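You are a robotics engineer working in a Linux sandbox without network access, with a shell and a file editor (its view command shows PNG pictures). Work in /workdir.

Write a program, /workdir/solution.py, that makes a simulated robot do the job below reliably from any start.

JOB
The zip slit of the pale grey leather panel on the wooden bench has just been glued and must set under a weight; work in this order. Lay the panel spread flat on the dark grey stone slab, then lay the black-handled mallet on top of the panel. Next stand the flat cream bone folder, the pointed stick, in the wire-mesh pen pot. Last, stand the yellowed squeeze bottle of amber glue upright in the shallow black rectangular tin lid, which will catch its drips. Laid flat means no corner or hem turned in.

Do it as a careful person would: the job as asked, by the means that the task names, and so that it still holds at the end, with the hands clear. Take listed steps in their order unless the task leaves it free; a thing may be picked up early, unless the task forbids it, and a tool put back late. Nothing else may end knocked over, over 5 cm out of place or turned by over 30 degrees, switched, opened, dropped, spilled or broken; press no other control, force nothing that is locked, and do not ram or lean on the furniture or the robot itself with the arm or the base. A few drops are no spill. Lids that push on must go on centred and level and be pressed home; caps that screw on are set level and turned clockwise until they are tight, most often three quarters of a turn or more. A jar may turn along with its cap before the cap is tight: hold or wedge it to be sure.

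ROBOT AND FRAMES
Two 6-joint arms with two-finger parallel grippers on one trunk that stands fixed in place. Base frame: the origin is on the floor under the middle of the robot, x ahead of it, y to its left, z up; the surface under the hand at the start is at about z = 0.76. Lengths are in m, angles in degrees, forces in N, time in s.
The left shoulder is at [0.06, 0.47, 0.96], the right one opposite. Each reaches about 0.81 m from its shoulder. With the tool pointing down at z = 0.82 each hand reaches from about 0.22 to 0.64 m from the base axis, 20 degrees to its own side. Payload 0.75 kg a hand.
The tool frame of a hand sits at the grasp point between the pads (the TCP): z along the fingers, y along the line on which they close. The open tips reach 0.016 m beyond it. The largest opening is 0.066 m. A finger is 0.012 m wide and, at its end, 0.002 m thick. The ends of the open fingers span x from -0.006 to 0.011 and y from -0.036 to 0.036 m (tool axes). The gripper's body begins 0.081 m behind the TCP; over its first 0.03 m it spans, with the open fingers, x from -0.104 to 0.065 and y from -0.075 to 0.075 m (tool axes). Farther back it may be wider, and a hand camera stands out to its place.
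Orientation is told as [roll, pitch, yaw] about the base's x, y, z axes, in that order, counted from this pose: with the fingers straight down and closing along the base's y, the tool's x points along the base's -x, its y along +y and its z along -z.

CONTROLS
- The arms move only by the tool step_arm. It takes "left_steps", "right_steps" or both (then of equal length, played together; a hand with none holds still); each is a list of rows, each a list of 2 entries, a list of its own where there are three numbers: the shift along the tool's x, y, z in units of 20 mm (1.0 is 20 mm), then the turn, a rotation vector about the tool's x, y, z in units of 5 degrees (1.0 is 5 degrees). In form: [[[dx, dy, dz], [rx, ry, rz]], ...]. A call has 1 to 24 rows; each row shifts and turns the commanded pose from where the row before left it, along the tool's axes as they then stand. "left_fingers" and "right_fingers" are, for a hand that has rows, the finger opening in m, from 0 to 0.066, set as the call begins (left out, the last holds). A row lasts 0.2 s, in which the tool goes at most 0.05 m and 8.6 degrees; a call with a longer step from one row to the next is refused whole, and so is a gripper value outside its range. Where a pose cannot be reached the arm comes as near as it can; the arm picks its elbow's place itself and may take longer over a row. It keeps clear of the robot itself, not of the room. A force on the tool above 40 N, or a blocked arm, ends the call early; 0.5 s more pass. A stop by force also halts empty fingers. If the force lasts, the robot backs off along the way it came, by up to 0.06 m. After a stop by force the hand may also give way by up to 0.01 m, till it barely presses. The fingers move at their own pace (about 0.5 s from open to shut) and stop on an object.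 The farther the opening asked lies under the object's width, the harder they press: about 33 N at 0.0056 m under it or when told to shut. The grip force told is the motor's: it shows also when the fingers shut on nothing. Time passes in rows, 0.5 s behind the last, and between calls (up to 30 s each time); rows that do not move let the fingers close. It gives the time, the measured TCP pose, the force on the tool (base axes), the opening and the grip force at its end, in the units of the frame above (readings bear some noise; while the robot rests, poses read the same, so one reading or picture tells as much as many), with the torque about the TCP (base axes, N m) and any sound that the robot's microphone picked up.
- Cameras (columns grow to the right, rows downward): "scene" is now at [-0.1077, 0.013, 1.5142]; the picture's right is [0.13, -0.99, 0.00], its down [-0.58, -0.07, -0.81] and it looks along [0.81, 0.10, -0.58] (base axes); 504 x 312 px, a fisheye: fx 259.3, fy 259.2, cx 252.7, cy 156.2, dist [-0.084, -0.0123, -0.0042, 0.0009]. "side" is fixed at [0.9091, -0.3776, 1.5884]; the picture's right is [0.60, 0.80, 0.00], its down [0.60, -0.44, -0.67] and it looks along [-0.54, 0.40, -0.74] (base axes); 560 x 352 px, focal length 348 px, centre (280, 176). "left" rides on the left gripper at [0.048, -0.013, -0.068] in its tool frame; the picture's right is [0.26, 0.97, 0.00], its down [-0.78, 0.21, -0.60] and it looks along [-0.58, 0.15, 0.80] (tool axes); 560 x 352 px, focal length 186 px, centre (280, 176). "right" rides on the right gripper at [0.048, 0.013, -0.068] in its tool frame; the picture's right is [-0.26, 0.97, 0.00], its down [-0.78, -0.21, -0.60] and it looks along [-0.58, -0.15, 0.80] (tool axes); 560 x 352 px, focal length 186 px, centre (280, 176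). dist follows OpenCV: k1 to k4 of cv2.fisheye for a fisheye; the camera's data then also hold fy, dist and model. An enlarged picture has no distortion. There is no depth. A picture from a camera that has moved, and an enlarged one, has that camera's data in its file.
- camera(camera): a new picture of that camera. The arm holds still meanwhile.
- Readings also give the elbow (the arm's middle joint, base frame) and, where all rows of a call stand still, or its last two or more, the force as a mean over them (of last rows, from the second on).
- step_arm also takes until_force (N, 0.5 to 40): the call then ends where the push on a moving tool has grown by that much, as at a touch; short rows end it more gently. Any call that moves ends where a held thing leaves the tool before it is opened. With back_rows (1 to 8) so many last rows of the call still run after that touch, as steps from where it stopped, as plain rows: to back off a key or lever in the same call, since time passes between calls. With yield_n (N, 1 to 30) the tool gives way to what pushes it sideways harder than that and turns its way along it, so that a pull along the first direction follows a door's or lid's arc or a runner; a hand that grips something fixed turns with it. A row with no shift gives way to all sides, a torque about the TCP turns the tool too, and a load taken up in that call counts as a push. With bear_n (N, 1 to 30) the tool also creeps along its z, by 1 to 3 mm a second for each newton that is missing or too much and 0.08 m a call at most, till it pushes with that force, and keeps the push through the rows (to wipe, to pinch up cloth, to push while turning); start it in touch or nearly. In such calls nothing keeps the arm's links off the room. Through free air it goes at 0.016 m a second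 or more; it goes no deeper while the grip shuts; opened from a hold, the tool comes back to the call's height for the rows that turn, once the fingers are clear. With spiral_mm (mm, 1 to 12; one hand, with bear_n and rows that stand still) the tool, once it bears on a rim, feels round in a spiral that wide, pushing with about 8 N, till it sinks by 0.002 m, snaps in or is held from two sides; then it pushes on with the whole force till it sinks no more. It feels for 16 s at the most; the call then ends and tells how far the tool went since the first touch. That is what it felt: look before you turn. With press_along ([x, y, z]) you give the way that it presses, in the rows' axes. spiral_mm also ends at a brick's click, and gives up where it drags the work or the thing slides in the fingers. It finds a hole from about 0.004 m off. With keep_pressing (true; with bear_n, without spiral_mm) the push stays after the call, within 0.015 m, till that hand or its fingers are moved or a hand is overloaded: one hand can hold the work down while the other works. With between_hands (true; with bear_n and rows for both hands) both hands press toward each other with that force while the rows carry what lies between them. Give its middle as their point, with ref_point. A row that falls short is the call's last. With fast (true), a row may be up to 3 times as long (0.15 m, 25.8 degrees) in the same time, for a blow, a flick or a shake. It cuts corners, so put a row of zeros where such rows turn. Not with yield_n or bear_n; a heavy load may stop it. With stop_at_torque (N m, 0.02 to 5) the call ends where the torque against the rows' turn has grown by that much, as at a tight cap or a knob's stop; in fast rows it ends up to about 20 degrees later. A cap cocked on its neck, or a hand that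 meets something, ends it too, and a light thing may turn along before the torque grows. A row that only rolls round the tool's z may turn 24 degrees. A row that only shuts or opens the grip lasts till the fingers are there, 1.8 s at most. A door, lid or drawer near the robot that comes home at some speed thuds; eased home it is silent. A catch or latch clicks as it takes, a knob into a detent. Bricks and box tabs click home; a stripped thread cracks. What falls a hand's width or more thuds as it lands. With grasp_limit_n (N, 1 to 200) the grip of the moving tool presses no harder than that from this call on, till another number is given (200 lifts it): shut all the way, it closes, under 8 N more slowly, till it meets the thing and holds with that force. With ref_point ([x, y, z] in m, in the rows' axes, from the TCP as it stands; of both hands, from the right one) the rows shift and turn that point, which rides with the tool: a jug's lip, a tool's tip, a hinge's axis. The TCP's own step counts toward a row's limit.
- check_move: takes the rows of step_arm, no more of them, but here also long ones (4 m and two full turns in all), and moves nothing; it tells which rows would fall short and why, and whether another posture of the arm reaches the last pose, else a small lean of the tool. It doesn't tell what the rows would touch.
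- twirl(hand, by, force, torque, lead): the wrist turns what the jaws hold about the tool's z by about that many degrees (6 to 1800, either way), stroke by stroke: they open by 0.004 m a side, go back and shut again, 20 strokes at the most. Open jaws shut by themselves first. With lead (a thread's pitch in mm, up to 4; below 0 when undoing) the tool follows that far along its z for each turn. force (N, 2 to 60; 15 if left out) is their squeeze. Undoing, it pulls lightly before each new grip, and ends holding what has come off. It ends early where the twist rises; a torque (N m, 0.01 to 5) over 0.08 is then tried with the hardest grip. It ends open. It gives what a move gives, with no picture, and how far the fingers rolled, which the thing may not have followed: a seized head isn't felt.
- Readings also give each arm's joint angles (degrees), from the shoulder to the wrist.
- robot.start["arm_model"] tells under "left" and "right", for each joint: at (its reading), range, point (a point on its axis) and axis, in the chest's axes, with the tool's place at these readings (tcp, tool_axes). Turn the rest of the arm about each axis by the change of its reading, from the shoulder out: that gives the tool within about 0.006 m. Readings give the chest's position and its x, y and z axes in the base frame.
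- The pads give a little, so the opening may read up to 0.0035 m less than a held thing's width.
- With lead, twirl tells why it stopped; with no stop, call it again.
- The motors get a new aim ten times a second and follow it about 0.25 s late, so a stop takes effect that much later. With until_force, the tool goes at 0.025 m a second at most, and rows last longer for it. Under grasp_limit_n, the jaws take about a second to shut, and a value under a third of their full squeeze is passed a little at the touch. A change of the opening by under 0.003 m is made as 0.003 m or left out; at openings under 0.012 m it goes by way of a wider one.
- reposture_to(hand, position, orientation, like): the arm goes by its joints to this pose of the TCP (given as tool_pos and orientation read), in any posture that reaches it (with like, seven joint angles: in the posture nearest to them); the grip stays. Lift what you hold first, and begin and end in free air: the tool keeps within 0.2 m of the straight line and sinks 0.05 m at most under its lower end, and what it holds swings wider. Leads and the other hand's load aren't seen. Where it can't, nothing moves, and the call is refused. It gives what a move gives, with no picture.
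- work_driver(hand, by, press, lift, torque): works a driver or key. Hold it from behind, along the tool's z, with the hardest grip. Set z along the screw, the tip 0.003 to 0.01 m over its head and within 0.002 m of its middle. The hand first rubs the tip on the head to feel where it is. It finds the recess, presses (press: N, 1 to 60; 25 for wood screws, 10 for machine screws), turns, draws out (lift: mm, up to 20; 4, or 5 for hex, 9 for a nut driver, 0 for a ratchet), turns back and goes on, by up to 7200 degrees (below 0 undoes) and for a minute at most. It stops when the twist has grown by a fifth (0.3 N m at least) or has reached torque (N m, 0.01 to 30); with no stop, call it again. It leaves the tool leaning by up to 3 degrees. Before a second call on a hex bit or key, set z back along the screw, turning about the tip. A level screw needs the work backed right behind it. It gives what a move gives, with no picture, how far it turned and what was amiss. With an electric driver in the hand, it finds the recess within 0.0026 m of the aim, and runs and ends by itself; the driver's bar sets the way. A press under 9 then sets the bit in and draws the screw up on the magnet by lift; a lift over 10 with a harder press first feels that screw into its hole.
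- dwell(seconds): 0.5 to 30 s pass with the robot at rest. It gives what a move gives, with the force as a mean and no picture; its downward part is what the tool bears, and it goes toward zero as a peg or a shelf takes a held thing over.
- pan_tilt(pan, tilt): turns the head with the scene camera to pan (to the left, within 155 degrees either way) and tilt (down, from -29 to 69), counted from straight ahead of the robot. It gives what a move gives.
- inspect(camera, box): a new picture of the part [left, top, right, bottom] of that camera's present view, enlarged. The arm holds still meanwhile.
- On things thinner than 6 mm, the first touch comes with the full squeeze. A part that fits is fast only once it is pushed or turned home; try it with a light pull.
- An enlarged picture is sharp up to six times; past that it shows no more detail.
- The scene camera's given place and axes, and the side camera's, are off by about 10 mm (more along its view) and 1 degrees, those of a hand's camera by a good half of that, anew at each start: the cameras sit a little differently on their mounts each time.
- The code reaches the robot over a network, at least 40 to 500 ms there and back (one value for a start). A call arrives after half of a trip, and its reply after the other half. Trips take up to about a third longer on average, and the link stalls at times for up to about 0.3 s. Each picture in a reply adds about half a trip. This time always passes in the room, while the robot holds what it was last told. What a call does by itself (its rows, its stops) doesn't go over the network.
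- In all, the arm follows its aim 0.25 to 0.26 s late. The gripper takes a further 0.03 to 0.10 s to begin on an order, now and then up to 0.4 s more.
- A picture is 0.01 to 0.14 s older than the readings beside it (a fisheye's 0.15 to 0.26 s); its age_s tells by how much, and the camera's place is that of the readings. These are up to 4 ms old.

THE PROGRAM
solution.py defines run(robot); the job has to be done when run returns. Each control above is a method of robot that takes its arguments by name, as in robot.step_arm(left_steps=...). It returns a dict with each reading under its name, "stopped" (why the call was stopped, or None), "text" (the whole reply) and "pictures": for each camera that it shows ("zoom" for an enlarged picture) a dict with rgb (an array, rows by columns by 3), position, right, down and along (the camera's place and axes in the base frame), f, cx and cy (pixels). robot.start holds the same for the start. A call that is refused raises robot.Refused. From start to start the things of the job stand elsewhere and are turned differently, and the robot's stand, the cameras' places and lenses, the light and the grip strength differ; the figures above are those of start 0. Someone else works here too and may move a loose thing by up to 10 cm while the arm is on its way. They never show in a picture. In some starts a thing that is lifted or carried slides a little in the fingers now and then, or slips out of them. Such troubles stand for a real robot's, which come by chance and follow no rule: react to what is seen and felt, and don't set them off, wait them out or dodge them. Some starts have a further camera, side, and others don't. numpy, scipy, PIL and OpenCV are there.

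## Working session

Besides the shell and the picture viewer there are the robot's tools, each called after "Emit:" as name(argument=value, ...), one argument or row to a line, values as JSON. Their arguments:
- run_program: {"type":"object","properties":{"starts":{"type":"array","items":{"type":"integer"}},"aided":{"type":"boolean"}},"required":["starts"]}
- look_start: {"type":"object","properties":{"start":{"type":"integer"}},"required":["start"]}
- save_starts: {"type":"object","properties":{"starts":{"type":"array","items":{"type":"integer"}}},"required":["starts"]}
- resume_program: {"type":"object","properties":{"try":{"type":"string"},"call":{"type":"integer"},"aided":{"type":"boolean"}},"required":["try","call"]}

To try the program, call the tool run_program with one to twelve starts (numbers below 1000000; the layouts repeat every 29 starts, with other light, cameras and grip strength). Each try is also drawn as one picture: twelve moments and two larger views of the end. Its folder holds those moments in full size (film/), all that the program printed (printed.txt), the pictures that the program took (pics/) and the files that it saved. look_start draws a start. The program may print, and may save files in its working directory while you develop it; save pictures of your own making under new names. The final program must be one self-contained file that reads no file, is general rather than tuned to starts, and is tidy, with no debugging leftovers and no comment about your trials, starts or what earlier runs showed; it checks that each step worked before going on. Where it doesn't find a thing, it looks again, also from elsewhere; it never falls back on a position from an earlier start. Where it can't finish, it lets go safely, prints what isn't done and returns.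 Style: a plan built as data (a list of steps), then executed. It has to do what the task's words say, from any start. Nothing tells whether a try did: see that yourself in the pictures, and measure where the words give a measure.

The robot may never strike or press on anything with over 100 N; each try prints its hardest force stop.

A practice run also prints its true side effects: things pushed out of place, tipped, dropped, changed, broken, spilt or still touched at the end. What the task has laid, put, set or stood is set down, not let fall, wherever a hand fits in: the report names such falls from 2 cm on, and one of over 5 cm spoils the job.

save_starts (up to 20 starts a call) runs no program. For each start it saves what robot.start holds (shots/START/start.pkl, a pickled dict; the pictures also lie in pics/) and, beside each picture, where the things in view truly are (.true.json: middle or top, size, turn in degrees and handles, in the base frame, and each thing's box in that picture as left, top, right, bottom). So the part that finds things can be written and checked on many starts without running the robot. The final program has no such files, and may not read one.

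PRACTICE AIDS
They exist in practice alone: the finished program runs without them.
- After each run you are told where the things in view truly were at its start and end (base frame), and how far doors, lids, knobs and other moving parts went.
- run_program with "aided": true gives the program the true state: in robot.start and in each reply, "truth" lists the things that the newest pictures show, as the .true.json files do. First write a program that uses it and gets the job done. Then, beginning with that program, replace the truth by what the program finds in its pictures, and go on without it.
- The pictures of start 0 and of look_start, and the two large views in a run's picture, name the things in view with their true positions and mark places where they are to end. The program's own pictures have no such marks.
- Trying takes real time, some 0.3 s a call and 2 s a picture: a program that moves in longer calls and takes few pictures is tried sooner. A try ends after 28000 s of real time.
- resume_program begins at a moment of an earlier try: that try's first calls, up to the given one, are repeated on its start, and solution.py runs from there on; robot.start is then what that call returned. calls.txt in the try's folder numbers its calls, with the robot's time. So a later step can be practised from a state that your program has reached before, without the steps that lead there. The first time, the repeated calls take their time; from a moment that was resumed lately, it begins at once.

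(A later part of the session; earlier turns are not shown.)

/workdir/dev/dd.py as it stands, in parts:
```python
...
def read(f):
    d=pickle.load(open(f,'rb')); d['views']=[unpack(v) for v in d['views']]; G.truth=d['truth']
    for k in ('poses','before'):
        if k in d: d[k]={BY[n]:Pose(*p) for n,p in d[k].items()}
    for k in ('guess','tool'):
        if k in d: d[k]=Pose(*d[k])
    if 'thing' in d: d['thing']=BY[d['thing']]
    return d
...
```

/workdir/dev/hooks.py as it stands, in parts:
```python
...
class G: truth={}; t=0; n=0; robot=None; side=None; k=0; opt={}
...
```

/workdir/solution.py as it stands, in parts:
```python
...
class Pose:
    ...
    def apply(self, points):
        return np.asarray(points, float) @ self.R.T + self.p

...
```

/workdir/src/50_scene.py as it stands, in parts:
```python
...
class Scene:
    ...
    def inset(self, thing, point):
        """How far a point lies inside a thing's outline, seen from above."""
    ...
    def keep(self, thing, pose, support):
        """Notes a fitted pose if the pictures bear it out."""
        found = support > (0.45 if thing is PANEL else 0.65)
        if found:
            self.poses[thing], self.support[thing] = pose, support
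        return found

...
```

```bash
cd /workdir && cat src/50_scene.py
```

```text
# ---------------------------------------------------------------- keeping track of the things

def lattice(reach, step, *axes):
    """All shifts along these axes, in steps, out to reach either way."""
    marks = np.arange(-reach, reach + step / 2, step)
    return np.array(list(product(marks, repeat=len(axes)))) @ np.array(axes)


def turned_about(pose, point, turn):
    pivot = Pose(point, rot_about(turn))
    return pivot * pose.shifted(-pivot.p)


def level(place, yaw):
    return Pose(place, rot_z(yaw))


def leaning_folder(yaw, lean, gap=0.0):
    """The folder's pose in the pot's axes: its point on the floor, its face this far from the rim."""
    foot = 0.092 * np.tan(np.radians(lean)) - 0.033 + gap
    return (level([0, 0, 0], yaw) * Pose([foot, 0, FLOOR_THICKNESS], rot_y(90 - lean))
            * Pose([-FOLDER_HALF, 0, -0.0035]))


class Scene:
    """Where the things were last seen."""

    def __init__(self, arms, eyes):
        self.arms, self.eyes = arms, eyes
        self.poses, self.support = {}, {}
        self.top_view = None

    def __getitem__(self, thing):
        if thing not in self.poses:
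            raise Failed(f"the {thing.name} was not found")
        return self.poses[thing]

    def without(self, *things):
        return {thing: pose for thing, pose in self.poses.items() if thing not in things}

    def inset(self, thing, point):
        """How far a point lies inside a thing's outline, seen from above."""
        if thing not in self.poses:
            return -np.inf
        piece = thing.pieces[-1]
        walls = abs(piece.normals[:, 2]) < 0.5
        local = self[thing].inverse().apply(point) * (1, 1, 0)
        return -(local @ piece.normals[walls].T + piece.depths[walls]).max(axis=-1)

    def ground(self, thing, pose):
        """The height of the surface on which a thing rests at this place."""
        weight = pose.apply(MALLET_BALANCE) if thing is MALLET else pose.p
        if thing is not SLAB and self.inset(SLAB, weight) > 0:
            on_panel = thing is not PANEL and self.inset(PANEL, weight) > 0
            return SLAB_TOP + PANEL_THICKNESS * on_panel
        return BENCH_Z + FLOOR_THICKNESS * (thing is BOTTLE and self.inset(LID, weight) > 0)

    def keep(self, thing, pose, support):
        """Notes a fitted pose if the pictures bear it out."""
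        found = support > (0.45 if thing is PANEL else 0.65)
        if found:
            self.poses[thing], self.support[thing] = pose, support
        return found

    def locate(self, thing, guess, views):
        """Looks for a resting thing near a guessed pose."""
        ray = views[0].pose.p - guess.p
        place = guess.p + ray / ray[2] * (self.ground(thing, guess) - guess.p[2])
        turns = (0, -2.5, 2.5, -5, 5)[:thing.period]
        poses = [level(place, bearing(guess.R[:, 0]) + turn) for turn in turns]
        _, guess = best_match(thing, views, poses, lattice(0.012, 0.002, *np.eye(3)[:2]), 0.002)
        return self.keep(thing, *fit(thing, guess, views, RESTING, self.without(thing)))

    def locate_in_pot(self, view):
        """Looks for the folder leaning in the pen pot."""
        poses = [self[POT] * leaning_folder(yaw, lean)
                 for yaw in range(0, 360, 10) for lean in (14, 20, 25, 30, 35)]
        score, guess = best_match(FOLDER, [view], poses, lattice(0.009, 0.003, *np.eye(3)[:2]), 0.003)
        return score > 0.4 and self.keep(FOLDER, *fit(FOLDER, guess, [view], LOOSE, {}))

    def search(self, thing, view, area):
        if thing is FOLDER and POT in self.poses and self.locate_in_pot(view):
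            return True
        best = sorted(guesses(thing, view, area), key=first, reverse=True)[:3]
        return any(self.locate(thing, guess, [view]) for score, guess in best if score > 0.3)

    def survey(self, needed):
        """Looks over the whole bench; what is needed and not seen is sought with the hands' cameras."""
        self.top_view = Grid.mosaic(self.eyes.survey())
        wood = cv2.erode(np.uint8(bare_wood(self.top_view.rgb)), np.ones((9, 9), np.uint8))
        bench = cv2.fillConvexPoly(wood * 0, cv2.convexHull(cv2.findNonZero(wood)), 1) > 0
        bench &= Grid.within(vec(0.25, -0.1, 0), 0.7)
        for thing in THINGS:
            if thing in self.poses and (self[thing].R[2, 2] < 0.9
                                        or not self.locate(thing, self[thing], [self.top_view])):
                del self.poses[thing]
        for thing in THINGS:
            if thing not in self.poses:
                self.search(thing, self.top_view, bench)

    def views_of(self, thing, pose, arm):
        return [self.eyes.head(pose.apply(thing.middle), thing.radius + 0.04), self.eyes.hand(arm)]

    def confirm(self, thing, arm):
        """The thing's pose, from a fresh look with the head and a hand."""
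        if not self.locate(thing, self[thing], self.views_of(thing, self[thing], arm)):
            raise Moved(f"the {thing.name} is no longer where it was")
        return self[thing]

    def grip_seen(self, thing, arm, grip):
        """The tool's pose on the thing that it holds, as the cameras show it now."""
        tool, others = arm.pose, self.without(thing)
        guess, pads = tool * grip.inverse(), grip.backed(-0.008).p
        views = self.views_of(thing, guess, arm)
        pose, support = fit(thing, guess, views, HELD[thing], others, pads)
        if support < 0.85:
            poses = [turned_about(guess, guess.apply(pads), angle * tool.R[:, 1])
                     for angle in range(-42, 43, 3)]
            shifts = lattice(0.03, 0.002, guess.R[:, 2 if thing is BOTTLE else 0])
            slid = fit(thing, best_match(thing, views, poses, shifts, 0.003)[1], views, HELD[thing],
                       others, pads)
            if slid[1] > support + 0.1:
                pose, support = slid
        return pose.inverse() * tool if support > 0.6 else grip


# ---------------------------------------------------------------- planning

APPROACH = 0.05
LIFT = 0.03
BASE_PLATE = Piece(prism(rounded(165, 700, 0), 700, 830), ANY)


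def as_balls(points):
    return np.pad(points, ((0, 0), (0, 1)))


def clearance(balls, obstacles):
    """The narrowest gap between these balls and the things or the robot's base."""
    middles, radii = balls[:, :3], balls[:, 3]
    gaps = [np.min(BASE_PLATE.distance(middles) - radii)]
    for thing, pose in obstacles.items():
        near = np.linalg.norm(middles - pose.apply(thing.middle), axis=1) < thing.radius + 0.1
        if near.any():
            gaps.append(np.min(thing.distance(pose, middles[near]) - radii[near]))
    return min(gaps)


def awkwardness(arm, pose, opening, obstacles):
    """The cost of gripping or letting go at this pose; infinite where it can't be done."""
    stops = pose, pose.backed(APPROACH / 2), pose.backed(APPROACH), pose.shifted(1.5 * LIFT * UP)
    leeway = min(map(arm.leeway, stops)) if arm.leeway(pose) > 1 else 0
    if leeway < 1:
        return np.inf
    balls = np.vstack([arm.balls(stop, opening) for stop in stops])
    body = balls[balls[:, 3] > 0.015]
    gap = min(clearance(balls, obstacles), np.min(body[:, 2] - body[:, 3]) - BENCH_Z)
    if gap < 0.002:
        return np.inf
    stretch = max(STRETCHED - arm.linkage.inverse(pose)[2], 0)
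    return 2000 * max(0.02 - gap, 0) + max(22 - leeway, 0) ** 2 / 8 + stretch + stretch ** 2 / 15


def moves(arms, source, grips, targets, opening, obstacles):
    """Yields (cost, arm, grip, target) for a thing at source, the cheapest first."""
    queue = []
    for arm, (cost, grip) in product(arms, grips):
        cost += awkwardness(arm, source * grip, opening, obstacles)
        if cost < np.inf:
            for extra, target in targets:
                heappush(queue, (cost + extra, len(queue), False, arm, grip, target))
    while queue:
        cost, order, complete, arm, grip, target = heappop(queue)
        if complete:
            yield cost, arm, grip, target
            continue
        cost += awkwardness(arm, target * grip, opening, obstacles)
        if cost < np.inf:
            turns = arm.linkage.inverse(target * grip) - arm.linkage.inverse(source * grip)
            cost += 0.15 * abs(turns).sum()
            heappush(queue, (cost, order, True, arm, grip, target))


def raised(arm, pose, height):
    """The pose at this height at least, drawn in toward the shoulder as far as the reach asks."""
    pose = pose.at_height(max(pose.p[2], height))
    inward = heading(bearing(arm.linkage.shoulder - pose.p))
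    tries = (pose.shifted(distance * inward) for distance in np.arange(0, 0.2, 0.01))
    return next((pose for pose in tries if arm.leeway(pose) > 1), pose)


def chained(legs):
    return None if None in legs else [pose for leg in legs for pose in leg]


def empty_route(arm, start, goal, obstacles):
    """Poses that take an empty hand over the top of everything."""
    routes = []
    for height in (0.99, 1.04, 0.94):
        up, over = raised(arm, start, height), raised(arm, goal, height)
        for across in (arm.line, arm.swing):
            poses = chained([arm.line(start, up) or arm.swing(start, up), across(up, over),
                             arm.line(over, goal)])
            if poses:
                gap = clearance(np.vstack([arm.balls(pose, 0.04) for pose in poses]), obstacles)
                routes.append((len(poses) + 3000 * max(0.025 - gap, 0), poses))
    if not routes:
        raise Failed(f"the {arm.side} hand has no way to {goal.p.round(2)}")
    return min(routes, key=first)[1]


def loaded_route(arm, start, goal, thing, grip, obstacles):
    """Poses that carry a thing as low as is clear, or None. Only the folder may tip on the way."""
    load = grip.inverse().apply(thing.skin)

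    def gap_along(poses):
        balls = np.vstack([part for pose in poses
                           for part in (arm.balls(pose, 0.02), as_balls(pose.apply(load)))])
        return min(clearance(balls, obstacles), np.min(balls[:, 2] - balls[:, 3]) - BENCH_Z + 0.008)

    wanted = min(0.025, gap_along([start, goal]) - 0.003)
    aside = heading(bearing(goal.p - start.p) + 90)
    for height in min(start.p[2], goal.p[2]) + np.arange(0, 0.3, 0.02):
        up, over = raised(arm, start, height), raised(arm, goal, height)
        ways = [arm.line(up, over, 0.02, 5, bulge * aside) for bulge in (0, 0.05, -0.05, 0.1, -0.1)]
        if thing is FOLDER:
            ways.append(arm.swing(up, over, 0.02, 5))
        for way in ways:
            poses = way and chained([arm.line(start, up, 0.02), way, arm.line(over, goal, 0.02)])
            if poses and gap_along(poses) > wanted:
                return poses
    return None


def grip_at(point, yaw, pitch, roll=0, depth=0.0):
    """A tool pose that has this point between the pads, depth beyond the TCP.

    The fingers lean toward the bearing yaw by pitch and sideways by roll. Both ways round.
    """
    axes = rot_z(yaw) @ rot_x(roll) @ rot_y(-pitch) @ FINGERS_DOWN
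    return [Pose(point, axes @ rot_z(flip)).backed(depth) for flip in (0, 180)]


def tip_height(grip, opening):
    """The height of the lowest corner of the open fingertips."""
    corners = list(product((-0.006, 0.006), (-opening / 2 - 0.002, opening / 2 + 0.002), [TIP_REACH]))
    return grip.apply(corners)[:, 2].min()


def low_grips(point, opening, height, pitches, rolls=(0,)):
    """Costed grips across a lying thing, with the fingertips this high over its ground."""
    return [(abs(pitch) + 1.5 * abs(roll), grip.backed((tip_height(grip, opening) - height) / grip.R[2, 2]))
            for pitch in pitches for roll in rolls for grip in grip_at(point, 0, pitch, roll)]


OPENING = {PANEL: 0.04, MALLET: 0.03, FOLDER: 0.034, BOTTLE: 0.056}
GRIPS = {
    MALLET: low_grips(MALLET_BALANCE, OPENING[MALLET], 0.002, range(-40, 41, 10), range(-40, 41, 8)),
    FOLDER: [(35 - pitch, grip) for pitch in range(0, 36, 7)
             for _, grip in low_grips([-0.056, 0, 0.004], OPENING[FOLDER], 0.0005, [pitch])],
    BOTTLE: [(abs(pitch - 20) / 2, grip) for yaw in range(0, 360, 12)
             for pitch in (10, 22, 34, 46, 56, 64, 72, 80)
             for grip in grip_at([0, 0, 0.113], yaw, pitch, depth=0.007)],
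}
```

```bash
cd /workdir && cat src/60_job.py; cat dev/hooks.py dev/t1.py
```

```text
# ---------------------------------------------------------------- moving things

class Job:
    """The robot's arms, its cameras and what they have seen, with the moves that all steps share."""

    def __init__(self, robot):
        self.arms = [Arm(robot, side) for side in ("left", "right")]
        self.eyes = Eyes(robot, self.arms)
        self.scene = Scene(self.arms, self.eyes)

    def travel(self, arm, goal, opening=None):
        arm.follow(empty_route(arm, arm.pose, goal, self.scene.poses), opening=opening)

    def rest(self):
        for arm in self.arms:
            if arm.pose.gap(rest_pose(arm))[0] > 0.04:
                self.travel(arm, rest_pose(arm))

    def let_go(self):
        for arm in self.arms:
            if arm.pose.gap(rest_pose(arm))[0] > 0.04:
                arm.fingers(0.045)

    def plan_move(self, thing, source, targets, hover):
        """The arm, grip and target with which a thing goes from source to a target, or None."""
        obstacles = self.scene.without(thing, PANEL)
        options = moves(self.arms, source, GRIPS[thing], targets, OPENING[thing], obstacles)
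        lowest, best = np.inf, None
        for cost, arm, grip, target in islice(options, 25):
            if cost > lowest - 5:
                break
            start, goal = (source * grip).shifted(LIFT * UP), (target * grip).shifted(hover * UP)
            route = loaded_route(arm, start, goal, thing, grip, obstacles)
            if route:
                cost += 400 * (max(pose.p[2] for pose in route) - max(start.p[2], goal.p[2]))
                if cost < lowest:
                    lowest, best = cost, (arm, grip, target)
        return best

    def free_spots(self, thing, near):
        """Places of bare bench with room for a thing, the nearest first."""
        wood = cv2.medianBlur(np.uint8(bare_wood(self.scene.top_view.rgb)), 7)
        room = cv2.distanceTransform(wood, cv2.DIST_L2, 3) * Grid.CELL
        wanted = np.linalg.norm(thing.corners[:, :2], axis=1).max() + 0.02
        spots = Grid.places(30 * np.argwhere(room[::30, ::30] > wanted)[:, ::-1])
        return sorted(spots, key=lambda spot: np.linalg.norm(spot - near))

    def plan_relay(self, thing, targets, hover):
        """A move to a free spot from which the thing can then be taken to a target."""
        for spot in self.free_spots(thing, vec(0.52, -0.05, BENCH_Z))[:30]:
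            good = [yaw for yaw in range(0, thing.period, 30)
                    if self.plan_move(thing, level(spot, yaw), targets, hover)]
            stops = [(0, level(spot, yaw)) for yaw in range(0, 360, 15) if yaw % thing.period in good]
            move = stops and self.plan_move(thing, self.scene[thing], stops, LIFT)
            if move:
                return move
        raise Failed(f"the {thing.name} is out of reach")

    def reach_for(self, arm, thing, grip, opening, short=0.0):
        """Brings the open hand to its grip, watching on the way that the thing stays in place."""
        self.travel(arm, (self.scene[thing] * grip).backed(APPROACH), opening)
        for back in (0.032, 0.012):
            arm.move((self.scene.confirm(thing, arm) * grip).backed(back), step=0.012)
        arm.move((self.scene[thing] * grip).backed(short + 0.004), step=0.004)
        arm.move((self.scene[thing] * grip).backed(short), step=0.002)

    def pick_up(self, arm, thing, grip):
        self.reach_for(arm, thing, grip, OPENING[thing])
        arm.fingers(0.0)
        arm.check_hold(thing)
        start = self.scene[thing] * grip
        arm.move(start.shifted(LIFT * UP), step=0.008)
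        arm.move(start.shifted(LIFT * UP), step=0.008)
        arm.check_hold(thing)

    def carry(self, arm, thing, grip, goal):
        poses = loaded_route(arm, arm.pose, goal, thing, grip, self.scene.without(thing))
        if poses is None:
            raise Failed(f"there is no clear way for the {thing.name}")
        arm.follow(poses)
        arm.check_hold(thing)

    def set_down(self, arm, thing, goal):
        """Lowers what the hand holds till it bears on its ground, and lets go."""
        for height, step in ((0.016, 0.008), (0.006, 0.004), (-0.002, 0.002)):
            arm.move(goal.shifted(height * UP), step=step, turn=3)
        if arm.pose.p[2] > goal.p[2] + 0.002:
            arm.move(goal, step=0.002)
        arm.fingers(OPENING[thing])
        arm.move(goal.backed(APPROACH), step=0.015)

    def move_thing(self, thing, base, targets, hover=LIFT):
        """Takes a thing to the best of the targets, which are costed poses in the axes of base."""
        placed = [(cost, self.scene[base] * target) for cost, target in targets]
        move = self.plan_move(thing, self.scene[thing], placed, hover)
        arm, grip, target = move or self.plan_relay(thing, placed, hover)
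        self.pick_up(arm, thing, grip)
        seen = self.scene.grip_seen(thing, arm, grip)
        self.carry(arm, thing, seen, (target * grip).shifted((hover if move else LIFT) * UP))
        if move:
            on_base = self.scene[base].inverse() * target
            target = self.scene.confirm(base, arm) * on_base
        seen = self.scene.grip_seen(thing, arm, seen)
        self.set_down(arm, thing, target * seen)
        self.scene.poses[thing] = target


# ---------------------------------------------------------------- the panel

PINCH_SPOT = vec(0.085, 0.012, PANEL_THICKNESS)


def panel_target(scene):
    """The middle of the slab, along the side of it that is nearest to the panel's own bearing."""
    yaw = bearing(scene[PANEL].R[:, 0])
    yaw += wrap(bearing(scene[SLAB].R[:, 0]) - yaw, 90)
    return level(scene[SLAB].p, yaw).at_height(SLAB_TOP)


def pull_panel_onto_slab(job):
    scene = job.scene
    panel, slab = scene[PANEL], scene[SLAB].at_height(SLAB_TOP)
    end = np.sign(panel.inverse().apply(slab.p)[0])
    spot = PINCH_SPOT * (end, 1, 1)
    obstacles = scene.without(PANEL, SLAB)
    grips = low_grips(spot, OPENING[PANEL], PANEL_THICKNESS, (0, -12, 12, -24, 24))
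    course = bearing(slab.p - panel.apply(-spot))
    targets = [slab * level([0, 0, 0], yaw) for yaw in range(0, 360, 90)]
    targets = [(2 * abs(wrap(bearing(end * target.R[:, 0]) - course)) + abs(pitch) + 1000 * short,
                turned_about(target, target.apply(spot), pitch * target.R[:, 1]).shifted(-end * short * target.R[:, 0]))
               for target in targets for pitch in (0, -12, 12, -24, 24) for short in (0, 0.02, 0.04)]
    move = next(moves(job.arms, panel, [(3 * c, g) for c, g in grips], targets, OPENING[PANEL], obstacles), None)
    if not move:
        raise Failed("the panel is out of reach")
    _, arm, grip, target = move
    job.reach_for(arm, PANEL, grip, OPENING[PANEL], short=0.001)
    arm.press(22)
    arm.fingers(0.0)
    start, goal = scene[PANEL] * grip, target * grip
    arm.move(start.at_height(SLAB_TOP + 0.07), step=0.012)
    arm.check_hold(PANEL)
    ahead = heading(bearing(end * target.R[:, 0]))
    arm.move(goal.shifted(0.05 * UP - 0.12 * ahead), step=0.012, turn=4)
    arm.move(goal.shifted(0.035 * UP - 0.03 * ahead), step=0.012, turn=4)
    arm.move(goal.shifted(0.02 * UP), step=0.008, turn=4)
    arm.move(goal.shifted(0.004 * UP), step=0.008, turn=4)
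    arm.fingers(OPENING[PANEL])
    arm.move(goal.backed(APPROACH), step=0.015)


def panel_is_on_slab(scene):
    return scene.inset(SLAB, scene[PANEL].p) > 0.04


def centre_panel(job):
    scene = job.scene
    panel, target = scene[PANEL], panel_target(scene)
    obstacles = scene.without(PANEL, SLAB)
    grips = [(cost, level([0, 0.012, 0], 90) * grip)
             for cost, grip in low_grips([0, 0, PANEL_THICKNESS], 0.04, PANEL_THICKNESS, (0, -12, 12, -24, 24))]
    _, arm, grip, target = next(moves(job.arms, panel, grips, [(0, target)], 0.04, obstacles))
    job.reach_for(arm, PANEL, grip, 0.04, short=0.001)
    arm.play([STILL] * 3, bear_n=4)
    arm.move((target * grip).at_height(arm.pose.p[2]), step=0.004, turn=2, bear_n=4)
    arm.move(arm.pose.backed(APPROACH), step=0.015)


def panel_lies_flat(scene):
    distance, angle = scene[PANEL].gap(panel_target(scene))
    return distance < 0.008 and angle < 5 and scene.support[PANEL] > 0.7


# ---------------------------------------------------------------- mallet, folder and bottle

def lay_mallet(job):
    """Its weight goes over the panel's middle, its head near the slit, its handle out of the way."""
    scene, targets = job.scene, []
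    for yaw in range(0, 360, 10):
        target = level([0, 0, PANEL_THICKNESS], yaw) * Pose([-0.045, 0, 0])
        off_slit = abs(target.apply(MALLET_HEAD)[1] - SLIT_SIDE)
        shadow = (scene[PANEL] * target).at_height(BENCH_Z).apply(MALLET.skin)
        room = clearance(as_balls(shadow), scene.without(MALLET, PANEL, SLAB))
        targets.append((500 * off_slit + 40 * target.R[1, 0] ** 4 + 1500 * max(0.08 - room, 0), target))
    job.move_thing(MALLET, PANEL, targets)


def mallet_is_on_panel(scene):
    return scene.inset(PANEL, scene[MALLET].apply([MALLET.middle, MALLET_HEAD])).min() > 0.012


def stand_folder(job):
    targets = [(0, leaning_folder(yaw, 16, gap=0.005).shifted(0.002 * UP)) for yaw in range(0, 360, 15)]
    job.move_thing(FOLDER, POT, targets, hover=0.12)


def folder_is_in_pot(scene):
    return FOLDER not in scene.poses


def stand_bottle(job):
    job.move_thing(BOTTLE, LID, [(0, level([0, 0, FLOOR_THICKNESS], yaw)) for yaw in range(0, 360, 15)])


def bottle_is_in_lid(scene):
    return scene.inset(LID, scene[BOTTLE].p) > 0.03


# ---------------------------------------------------------------- the plan

Step = namedtuple("Step", "what things do check")

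PLAN = [
    Step("bring the panel onto the slab", (PANEL, SLAB), pull_panel_onto_slab, panel_is_on_slab),
    Step("lay the panel flat in the middle of the slab", (PANEL, SLAB), centre_panel, panel_lies_flat),
    Step("lay the mallet on the panel", (MALLET, PANEL), lay_mallet, mallet_is_on_panel),
    Step("stand the bone folder in the pen pot", (FOLDER, POT), stand_folder, folder_is_in_pot),
    Step("stand the glue bottle in the tin lid", (BOTTLE, LID), stand_bottle, bottle_is_in_lid),
]


def carry_out(job, step):
    for attempt in range(6):
        try:
            if step.check(job.scene):
                return True
            if attempt < 5:
                step.do(job)
        except Failed as trouble:
            print(f"While trying to {step.what}: {trouble}.")
            job.let_go()
        job.rest()
        job.scene.survey(step.things)
    return False


def run(robot):
    job = Job(robot)
    calibrate(job.arms, job.eyes)
    job.scene.survey(THINGS)
    for index, step in enumerate(PLAN):
        if not carry_out(job, step):
            print("Not done: " + "; ".join(step.what for step in PLAN[index:]) + ".")
            return
    print("The job is done.")


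# ======== development hooks (never part of the final program)
import pickle, time, os, json
np.set_printoptions(precision=1,suppress=True,linewidth=200)
NAMES={SLAB:'granite slab',PANEL:'bag panel in work',LID:'lift-off lid of the ink pad',POT:'pen pot',BOTTLE:'used glue bottle',MALLET:'two-faced mallet',FOLDER:'blunt bone folder'}
class G: truth={}; t=0; n=0; robot=None; side=None; k=0; opt={}
def log(*a):
    with open('log.txt','a') as f: print('%.0f'%G.t,*a,file=f)
class Spy:
    def __init__(s,r): s.r=r; s.start=r.start; s.Refused=r.Refused; s.see(r.start)
    def see(s,rep):
        for t in rep.get('truth',[]):
            if 'centre' in t: G.truth[t['name']]=t
        G.t=rep.get('time',G.t)
        x=[l for l in rep.get('text','').split('\n') if l.startswith(('sound','heard','stopped','note')) or 'short' in l or 'thud' in l]
        if x: log('   !',' '.join(x)[:170])
    def __getattr__(s,n):
        def f(**k):
            rep=getattr(s.r,n)(**k); s.see(rep); return rep
        return f
def save(rgb,name):
    G.n+=1; cv2.imwrite('s%02d_%s.png'%(G.n,name),np.ascontiguousarray(rgb[:,:,::-1]))
def snap(P,name,half=60):
    c=G.side
    if c is None or not G.opt.get('snap'): return
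    u,v=View.of(c).project(np.array(P,float)); H,W=c['rgb'].shape[:2]
    u=np.clip(u,half,W-half); v=np.clip(v,half*.63,H-half*.63)
    save(G.robot.inspect(camera='side',box=[int(u-half),int(v-half*.62),int(u+half),int(v+half*.62)])['pictures']['zoom']['rgb'],name)
def versus(thing,P):
    t=G.truth.get(NAMES[thing])
    if not t: return ''
    mid={PANEL:(0,-.006,.001),BOTTLE:(0,0,.059),MALLET:(0,0,.012),POT:(0,0,.049),FOLDER:(0,0,.0035)}.get(thing,thing.middle)
    d=1000*(P.apply(mid)-t['centre']); tl=np.degrees(np.arccos(np.clip(P.R[2,2],-1,1)))
    if thing is PANEL:
        o=np.array(t['own_corners']); return 'err %s %.1f top %s open %s cz %s'%(d,wrap(bearing(P.R[:,0])-90-bearing(o[2]+o[3]-o[0]-o[1])),t['top_z'],t['lies_open'],(1000*o[:,2]).astype(int))
    return 'err %s %.1f tilt %.0f/%s'%(d,wrap(bearing(P.R[:,0])-t['yaw'],min(90,thing.period)),tl,t['tilt'])
_fit=fit
def fit(thing,pose,views,spread,*r):
    P,sup=_fit(thing,pose,views,spread,*r); G.k+=1
    if len(views)>1 or sup<0.85 or thing in G.opt.get('step',()):
        log('  fit#%d'%G.k,thing.name,len(views),'held' if spread is not RESTING else '','%.2f'%sup,(1000*P.p).round(),'%.0f'%bearing(P.R[:,0]),versus(thing,P))
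    return P,sup
def pack(v): return dict(rgb=cv2.imencode('.png',np.uint8(v.rgb))[1],pose=(v.pose.p,v.pose.R),K=v.K,balls=v.arm_balls)
def dump(name,scene,**k):
    G.n+=1; pickle.dump(dict(k,poses={t.name:(p.p,p.R) for t,p in scene.poses.items()},truth=G.truth),open('d%03d_%s.pkl'%(G.n,name),'wb'))
_views_of=Scene.views_of
def views_of(s,thing,pose,arm):
    vs=_views_of(s,thing,pose,arm); P=arm.pose
    dump(thing.name.split()[-1],s,thing=thing.name,guess=(pose.p,pose.R),tool=(P.p,P.R),opening=arm.opening,squeeze=arm.squeeze,views=[pack(v) for v in vs]); return vs
Scene.views_of=views_of
_gs=Scene.grip_seen
def grip_seen(s,thing,arm,grip):
    r=_gs(s,thing,arm,grip); log('  HELD',thing.name,'before:',versus(thing,arm.pose*grip.inverse()),'after:',versus(thing,arm.pose*r.inverse()),'w%.1f'%(1000*arm.opening)); return r
Scene.grip_seen=grip_seen
_survey=Scene.survey
def survey(s,*a,**k):
    before={t.name:(p.p,p.R) for t,p in s.poses.items()}; t=time.process_time(); r=_survey(s,*a,**k)
    dump('survey',s,before=before,views=[pack(s.top_view)]); log('survey d%d missing'%G.n,[t.name for t in THINGS if t not in s.poses],'cpu %.0f'%(time.process_time()-t)); return r
Scene.survey=survey
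def state(a): return '%s %s F%s w%.1f'%(a.side[0],1000*a.pose.p,a.force.round(),1000*a.opening)
_follow=Arm.follow
def follow(a,poses,**o):
    try: return _follow(a,poses,**o)
    finally:
        if G.opt.get('moves'): log('   mv',len(poses),state(a),'off',1000*(a.pose.p-poses[-1].p),'%.1f'%a.pose.gap(poses[-1])[1],'e%d'%a.read_joints[2])
        if a.squeeze>5 and G.opt.get('snap',0)>1: snap(a.pose.p,'mv')
        if G.opt.get('watch') and POT in G.opt.get('step',()): G.robot.camera(camera=a.side); log('     ',*[(G.truth[NAMES[t]]['centre'],G.truth[NAMES[t]]['tilt']) for t in (POT,FOLDER)])
Arm.follow=follow
_fingers=Arm.fingers
def fingers(a,w,**o):
    b=state(a); r=_fingers(a,w,**o); log('  fingers',b,'->',state(a)); snap(a.pose.p,'open' if w else 'shut'); return r
Arm.fingers=fingers
_calibrate=calibrate
def calibrate(arms,eyes):
    f='/workdir/dev/cal/%s.npy'%G.key
    if os.path.exists(f) and not G.opt.get('recal'):
        x=np.load(f).reshape(5,6); eyes.head_error=x[0]
        for i,a in enumerate(arms): a.offsets,a.mount_error=x[1+2*i:3+2*i]
        move_both(arms,[rest_pose(a) for a in arms])
    else:
        _calibrate(arms,eyes); np.save(os.path.basename(f),np.hstack([eyes.head_error]+[v for a in arms for v in (a.offsets,a.mount_error)]))
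    log('cal',eyes.head_error,*[a.offsets for a in arms])
_mg=match_grain
def match_grain(v,r):
    m=_mg(v,r); log('  grain',m and len(m[0])); return m
_carry_out=carry_out
def carry_out(job,step,*a,**k):
    G.opt['step']=step.things; log('STEP',step.what); r=_carry_out(job,step,*a,**k); log('STEP ->',r); return r
_run=run
def run(robot):
    G.robot=Spy(robot); G.side=robot.start['pictures'].get('side'); G.key='_'.join(map(str,robot.start['left_tool_pos']))
    G.sid=json.load(open('/workdir/dev/ids.json')).get(G.key); t=time.time()
    if 'tweak' in globals(): tweak()
    _run(G.robot); log('wall',time.time()-t,'cpu',time.process_time())
def tweak():
    G.opt.update(snap=1,moves=1,watch=1)
```

```bash
cd /workdir && nproc && free -g | head -2 && python - <<'E'
import re
p='src/60_job.py'; s=open(p).read()
s=s.replace('''    return FOLDER not in scene.poses
''','''    ends = scene[FOLDER].apply([[-FOLDER_HALF, 0, 0], [FOLDER_HALF, 0, 0]])
    foot, top = ends[np.argsort(ends[:, 2])]
    return scene.inset(POT, foot) > -0.008 and top[2] - foot[2] > 0.1
''')
open(p,'w').write(s)
p='src/50_scene.py'; s=open(p).read()
s=s.replace("return score > 0.4 and self.keep(FOLDER","return score > 0.55 and self.keep(FOLDER")
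open(p,'w').write(s)
E
cat > dev/t1.py <<'E'
def tweak():
    G.opt.update(snap=1,moves=1)
E
cat src/*.py dev/hooks.py dev/t1.py > solution.py; cat dev/plantest.py; cat dev/dd.py; ls dev/cal runs
```

```text
2
               total        used        free      shared  buff/cache   available
Mem:               3           0           3           0           0           3
import sys,time; sys.path.insert(0,'/workdir/dev')
from common import *
for f in sorted(glob.glob('/workdir/src/*.py')): exec(compile(open(f).read(),f,'exec'))
np.set_printoptions(precision=2,suppress=True,linewidth=220)
NAMES={SLAB:'granite slab',PANEL:'bag panel in work',LID:'lift-off lid of the ink pad',POT:'pen pot',BOTTLE:'used glue bottle',MALLET:'two-faced mallet',FOLDER:'blunt bone folder'}
class Fake:
    def __init__(s,st): s.start=st
LOG=[]
def follow(a,poses,**o): a.read_joints=a.linkage.inverse(poses[-1]); a.read=poses[-1]
Arm.follow=follow; Arm.play=lambda *a,**k:None; Arm.press=Arm.check_hold=lambda *a,**k:None
Arm.touch=lambda a,g,f: a.move(g)
Eyes.__init__=lambda *a:None
Scene.confirm=lambda s,t,*a:s[t]; Scene.grip_seen=lambda s,t,a,g:g
def tilt(P): return round(np.degrees(np.arccos(np.clip(-P.R[2,2],-1,1))))
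def spots(job,thing,near):
    S=[vec(x,y,.76) for x in np.arange(.3,.8,.03) for y in np.arange(-.4,.25,.03)]; w=np.linalg.norm(thing.corners[:,:2],axis=1).max()+.02
    return sorted([p for p in S if clearance(np.array([[*p[:2],.77,0]]),job.scene.poses)>w],key=lambda p:np.linalg.norm(p-near))
Job.free_spots=spots
_rf=Job.reach_for
def rf(job,a,t,g,*r,**k): LOG.append('%s%d/%d'%(a.side[0],tilt(g),abs(np.degrees(g.R[2,1])))); _rf(job,a,t,g,*r,**k)
Job.reach_for=rf
_c=Job.carry
def carry(job,arm,t,grip,g):
    r=loaded_route(arm,arm.pose,g,t,grip,job.scene.without(t))
    if r: LOG.append('h%d n%d t%d'%(100*(max((p*grip.inverse()).apply(t.corners)[:,2].min() for p in r)-.76),len(r),tilt(g)))
    _c(job,arm,t,grip,g)
Job.carry=carry
rng=np.random.default_rng(int(sys.argv[2]) if len(sys.argv)>2 else 0)
for s in eval(sys.argv[1]):
    T=truth(s); T.setdefault(NAMES[LID],dict(centre=[.47,-.3],yaw=90)); job=Job(Fake(start(s))); sc=job.scene; out=[]
    for t in THINGS: tr=T[NAMES[t]]; sc.poses[t]=level([*tr['centre'][:2],.76],tr.get('yaw',9)+90*(t in(MALLET,PANEL)))
    if len(sys.argv)>2:
        for t in THINGS:
            for _ in range(20):
                P=sc[t].shifted(heading(rng.uniform(0,360))*rng.uniform(.04,.1))
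                if rng.random()<.3: break
                if P.p[0]>.27 and clearance(np.pad(P.apply(t.skin),((0,0),(0,1))),sc.without(t))>.012: sc.poses[t]=P; break
    for a in job.arms: a.follow([rest_pose(a)])
    t0=time.time()
    for st in PLAN:
        LOG.clear()
        try:
            st.do(job); job.rest()
            if st.things[0] is PANEL: sc.poses[PANEL]=panel_target(sc)
            elif sc[st.things[0]].p[2]<.761: LOG.append('RELAY'); st.do(job); job.rest()
        except Failed as e:
            LOG.append('FAIL '+str(e))
            for a in job.arms: a.follow([rest_pose(a)])
        out.append(' '.join(LOG))
    print(s,' | '.join(out),'%.0fs'%(time.time()-t0))
import sys,time,os; sys.path.insert(0,'/workdir/dev')
from common import *
for f in sorted(glob.glob('/workdir/src/*.py')): exec(compile(open(f).read(),f,'exec'))
_h=open('/workdir/dev/hooks.py').read(); exec(_h[:_h.index('_fit=fit')])
BY={t.name:t for t in THINGS}
def unpack(d):
    v=View(cv2.imdecode(d['rgb'],1),Pose(*d['pose']),d['K'][0,0],d['K'][:2,2]); v.arm_balls=d['balls']; return v
def read(f):
    d=pickle.load(open(f,'rb')); d['views']=[unpack(v) for v in d['views']]; G.truth=d['truth']
    for k in ('poses','before'):
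        if k in d: d[k]={BY[n]:Pose(*p) for n,p in d[k].items()}
    for k in ('guess','tool'):
        if k in d: d[k]=Pose(*d[k])
    if 'thing' in d: d['thing']=BY[d['thing']]
    return d
def detail(v,t,P,size=400,others={},dots=True,zoom=1.15):
    pts,n,c=t.outline(P,v.pose.p,0.003); sh=v.shows(pts)
    for o,pl in others.items():
        if o is not t: sh&=~o.hides(pl,pts,v.pose.p)
    off,cl=nearest_edges(v,pts,n,c,0.0025)
    u=v.project(pts); H,W=v.rgb.shape[:2]; uc=np.clip(u,0,[W,H]); m=(uc.min(0)+uc.max(0))/2; k=size/((uc.max(0)-uc.min(0)).max()*zoom+10)
    A=np.array([[k,0,size/2-k*m[0]],[0,k,size/2-k*m[1]]])
    im=cv2.warpAffine((255*(np.clip(v.rgb,0,255)/255)**0.8)[:,:,::-1].astype(np.uint8),A,(size,size),flags=cv2.INTER_CUBIC)
    if dots:
      for q,w,s in zip(u,cl,sh): cv2.circle(im,tuple(int(round(x*16)) for x in np.clip(A@[*q,1],-999,9999)),14,((0,255,0) if w>.4 else (0,0,255)) if s else (255,0,0),-1,cv2.LINE_AA,4)
    return im
dev/cal:
0.2619_0.1262_1.0804.npy
0.2758_0.09_1.0525.npy
0.2838_0.0605_1.0673.npy
0.3267_0.1374_1.0373.npy
0.3453_0.0786_1.0281.npy

runs:
003_start3
004_start11
005_start11
005_start3
005_start9
006_start11
007_start11
008_start17
009_start11
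009_start14
009_start25
009_start4
010_start11
010_start14
010_start25
010_start4
011_start11
011_start14
011_start25
012_start11
012_start14
012_start25
012_start4
013_start11
013_start25
```

Emit:
run_program(
  starts=[14,4,17,25],
  aided=true,
)

```text
start 14: the program ran to its end; ended at 262 s after 237 calls; force stops 6, the hardest at 40 N; side effects: none; picture: runs/014_start14/film.png
truly, at the start (base frame, m): bag panel in work middle [0.33, -0.217, 0.761], its own corners [[0.241, -0.134, 0.761], [0.272, -0.323, 0.762], [0.403, -0.302, 0.761], [0.372, -0.113, 0.761]], 100% lying open; granite slab top [0.401, 0.009, 0.789], turned -88.0 degrees; two-faced mallet middle [0.678, -0.161, 0.772], turned 14.0 degrees; blunt bone folder middle [0.331, 0.145, 0.763], turned 7.0 degrees; pen pot top [0.524, 0.27, 0.764], turned 180.0 degrees; used glue bottle middle [0.612, 0.051, 0.819], turned 10.0 degrees; ink pad lid top [0.464, -0.193, 0.764], turned -89.0 degrees; lift-off lid of the ink pad middle [0.464, -0.193, 0.765], turned -89.0 degrees; granite slab middle [0.401, 0.009, 0.775], turned -88.0 degrees; nozzle cap of the used glue bottle middle [0.612, 0.051, 0.898], turned 10.0 degrees; pen pot middle [0.524, 0.27, 0.809], turned 180.0 degrees
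truly, at the end (base frame, m): bag panel in work middle [0.405, 0.004, 0.791], its own corners [[0.33, 0.098, 0.793], [0.333, -0.093, 0.791], [0.466, -0.09, 0.791], [0.461, 0.102, 0.792]], 100% lying open; granite slab top [0.401, 0.009, 0.789], turned -88.0 degrees; two-faced mallet middle [0.383, -0.038, 0.803], turned -20.0 degrees; blunt bone folder middle [0.539, 0.251, 0.836], turned 122.0 degrees; pen pot top [0.524, 0.27, 0.764], turned 180.0 degrees; used glue bottle middle [0.467, -0.197, 0.823], turned -82.0 degrees; ink pad lid top [0.465, -0.194, 0.764], turned -89.0 degrees; glue brush middle [0.385, -0.676, 0.765], turned -87.0 degrees; lid of the glue pot middle [0.41, -0.75, 0.818], turned -90.0 degrees; glue pot middle [0.41, -0.75, 0.791], turned -90.0 degrees; nozzle cap of the used glue bottle middle [0.467, -0.197, 0.901], turned -82.0 degrees; nozzle cap of the new glue bottle middle [0.55, -0.75, 0.898], turned -70.0 degrees; pen pot middle [0.524, 0.27, 0.809], turned 180.0 degrees; steel star stamp middle [0.38, -0.819, 0.767], turned -90.0 degrees
While trying to lay the mallet on the panel: the right arm stopped in row 6 (right hand): the force on the tool passed its limit at 40 N (the readings are from after the stop); the commanded pose is now the measured one.
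While trying to lay the mallet on the panel: the right arm stopped in row 13 (right hand): the force on the tool passed its limit at 40 N (the readings are from after the stop); the commanded pose is now the measured one.
The job is done.

start 4: the program ran to its end; ended at 283 s after 267 calls; force stops 1, the hardest at 40 N; side effects: none; picture: runs/014_start4/film.png
truly, at the start (base frame, m): bag panel in work middle [0.33, -0.367, 0.761], its own corners [[0.241, -0.284, 0.761], [0.272, -0.473, 0.762], [0.403, -0.452, 0.761], [0.372, -0.263, 0.761]], 100% lying open; granite slab top [0.349, -0.063, 0.789], turned -96.0 degrees; two-faced mallet middle [0.753, -0.281, 0.772], turned 50.0 degrees; blunt bone folder middle [0.316, 0.193, 0.763], turned 111.0 degrees; pen pot top [0.527, 0.086, 0.764], turned 175.0 degrees; used glue bottle middle [0.615, -0.112, 0.819], turned 55.0 degrees; ink pad lid top [0.445, -0.358, 0.764], turned 90.0 degrees; granite slab middle [0.349, -0.063, 0.775], turned -96.0 degrees; pen pot middle [0.527, 0.086, 0.809], turned 175.0 degrees; lift-off lid of the ink pad middle [0.445, -0.358, 0.765], turned 90.0 degrees; nozzle cap of the used glue bottle middle [0.615, -0.112, 0.898], turned 55.0 degrees
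truly, at the end (base frame, m): bag panel in work middle [0.353, -0.063, 0.791], its own corners [[0.292, 0.041, 0.794], [0.268, -0.149, 0.791], [0.399, -0.165, 0.791], [0.422, 0.025, 0.792]], 100% lying open; granite slab top [0.349, -0.063, 0.789], turned -96.0 degrees; two-faced mallet middle [0.327, -0.103, 0.803], turned -27.0 degrees; blunt bone folder middle [0.551, 0.092, 0.836], turned -161.0 degrees; pen pot top [0.527, 0.086, 0.764], turned 175.0 degrees; used glue bottle middle [0.437, -0.36, 0.823], turned -32.0 degrees; ink pad lid top [0.442, -0.359, 0.764], turned 90.0 degrees; nozzle cap of the used glue bottle middle [0.437, -0.36, 0.901], turned -32.0 degrees; lift-off lid of the ink pad middle [0.442, -0.359, 0.765], turned 90.0 degrees
truly, parts that move: drying fan vanes turns from 0 (shut) to 180 (open) degrees: 0 at the start, 0 to 0 on the way, 0 at the end
While trying to bring the panel onto the slab: the right arm stopped in row 3 (right hand): the held thing left the tool; the commanded pose is now the measured one.
While trying to lay the mallet on the panel: the right arm stopped in row 17 (right hand): the force on the tool passed its limit at 40 N (the readings are from after the stop); the commanded pose is now the measured one.
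While trying to lay the mallet on the panel: the right arm stopped in row 2 (right hand): the held thing left the tool; the commanded pose is now the measured one.
While trying to stand the glue bottle in the tin lid: the tin lid is no longer where it was.
While trying to stand the glue bottle in the tin lid: the tin lid was not found.
While trying to stand the glue bottle in the tin lid: the tin lid was not found.
While trying to stand the glue bottle in the tin lid: the tin lid was not found.
While trying to stand the glue bottle in the tin lid: the tin lid was not found.
Not done: stand the glue bottle in the tin lid.

start 17: the program ran to its end; ended at 284 s after 252 calls; force stops 0; side effects: none; picture: runs/014_start17/film.png
truly, at the start (base frame, m): bag panel in work middle [0.33, -0.217, 0.761], its own corners [[0.241, -0.134, 0.761], [0.272, -0.323, 0.762], [0.403, -0.302, 0.761], [0.372, -0.113, 0.761]], 100% lying open; granite slab top [0.358, 0.102, 0.789], turned -160.0 degrees; two-faced mallet middle [0.674, -0.053, 0.772], turned 89.0 degrees; blunt bone folder middle [0.437, 0.259, 0.763], turned 2.0 degrees; pen pot top [0.456, 0.339, 0.764], turned 160.0 degrees; used glue bottle middle [0.558, 0.266, 0.819], turned -85.0 degrees; ink pad lid top [0.542, -0.32, 0.764], turned 109.0 degrees; granite slab middle [0.358, 0.102, 0.775], turned -160.0 degrees; nozzle cap of the used glue bottle middle [0.558, 0.266, 0.898], turned -85.0 degrees; lift-off lid of the ink pad middle [0.542, -0.32, 0.765], turned 109.0 degrees; pen pot middle [0.456, 0.339, 0.809], turned 160.0 degrees
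truly, at the end (base frame, m): bag panel in work middle [0.361, 0.104, 0.791], its own corners [[0.261, 0.171, 0.797], [0.322, -0.011, 0.791], [0.447, 0.033, 0.791], [0.384, 0.213, 0.792]], 100% lying open; granite slab top [0.358, 0.102, 0.789], turned -160.0 degrees; two-faced mallet middle [0.352, 0.054, 0.803], turned -1.0 degrees; blunt bone folder middle [0.479, 0.347, 0.836], turned -163.0 degrees; pen pot top [0.456, 0.339, 0.764], turned 160.0 degrees; used glue bottle middle [0.543, -0.321, 0.823], turned 179.0 degrees; ink pad lid top [0.542, -0.32, 0.764], turned 109.0 degrees; glue brush middle [0.385, -0.676, 0.765], turned -87.0 degrees; pen pot middle [0.456, 0.339, 0.809], turned 160.0 degrees; lid of the glue pot middle [0.41, -0.75, 0.818], turned -90.0 degrees; nozzle cap of the used glue bottle middle [0.543, -0.321, 0.901], turned 179.0 degrees; glue pot middle [0.41, -0.75, 0.791], turned -90.0 degrees; nozzle cap of the new glue bottle middle [0.55, -0.75, 0.898], turned -70.0 degrees; steel star stamp middle [0.38, -0.819, 0.767], turned -90.0 degrees; lift-off lid of the ink pad middle [0.542, -0.32, 0.765], turned 109.0 degrees
The job is done.

start 25: the program ran to its end; ended at 248 s after 178 calls; force stops 0; side effects: none; picture: runs/014_start25/film.png
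truly, at the start (base frame, m): bag panel in work middle [0.33, -0.267, 0.761], its own corners [[0.241, -0.184, 0.761], [0.272, -0.373, 0.762], [0.403, -0.352, 0.761], [0.372, -0.163, 0.761]], 100% lying open; granite slab top [0.4, -0.02, 0.789], turned -90.0 degrees; two-faced mallet middle [0.686, -0.319, 0.772], turned -4.0 degrees; blunt bone folder middle [0.351, 0.203, 0.763], turned 136.0 degrees; pen pot top [0.573, 0.151, 0.764], turned 112.0 degrees; used glue bottle middle [0.563, 0.018, 0.819], turned 52.0 degrees; ink pad lid top [0.456, -0.296, 0.764], turned 82.0 degrees; nozzle cap of the used glue bottle middle [0.563, 0.018, 0.898], turned 52.0 degrees; granite slab middle [0.4, -0.02, 0.775], turned -90.0 degrees; lift-off lid of the ink pad middle [0.456, -0.296, 0.765], turned 82.0 degrees; pen pot middle [0.573, 0.151, 0.809], turned 112.0 degrees
truly, at the end (base frame, m): bag panel in work middle [0.408, -0.017, 0.791], its own corners [[0.336, 0.079, 0.794], [0.333, -0.112, 0.791], [0.466, -0.113, 0.791], [0.466, 0.079, 0.792]], 100% lying open; granite slab top [0.4, -0.02, 0.789], turned -90.0 degrees; two-faced mallet middle [0.387, -0.061, 0.803], turned -19.0 degrees; blunt bone folder middle [0.601, 0.161, 0.836], turned -147.0 degrees; pen pot top [0.578, 0.152, 0.764], turned 110.0 degrees; used glue bottle middle [0.465, -0.295, 0.823], turned -26.0 degrees; ink pad lid top [0.461, -0.294, 0.764], turned 83.0 degrees; nozzle cap of the used glue bottle middle [0.465, -0.295, 0.901], turned -26.0 degrees; glue brush middle [0.385, -0.726, 0.765], turned -87.0 degrees; lid of the glue pot middle [0.41, -0.8, 0.818], turned -90.0 degrees; lift-off lid of the ink pad middle [0.461, -0.294, 0.765], turned 83.0 degrees; glue pot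 middle [0.41, -0.8, 0.791], turned -90.0 degrees
The job is done.
```

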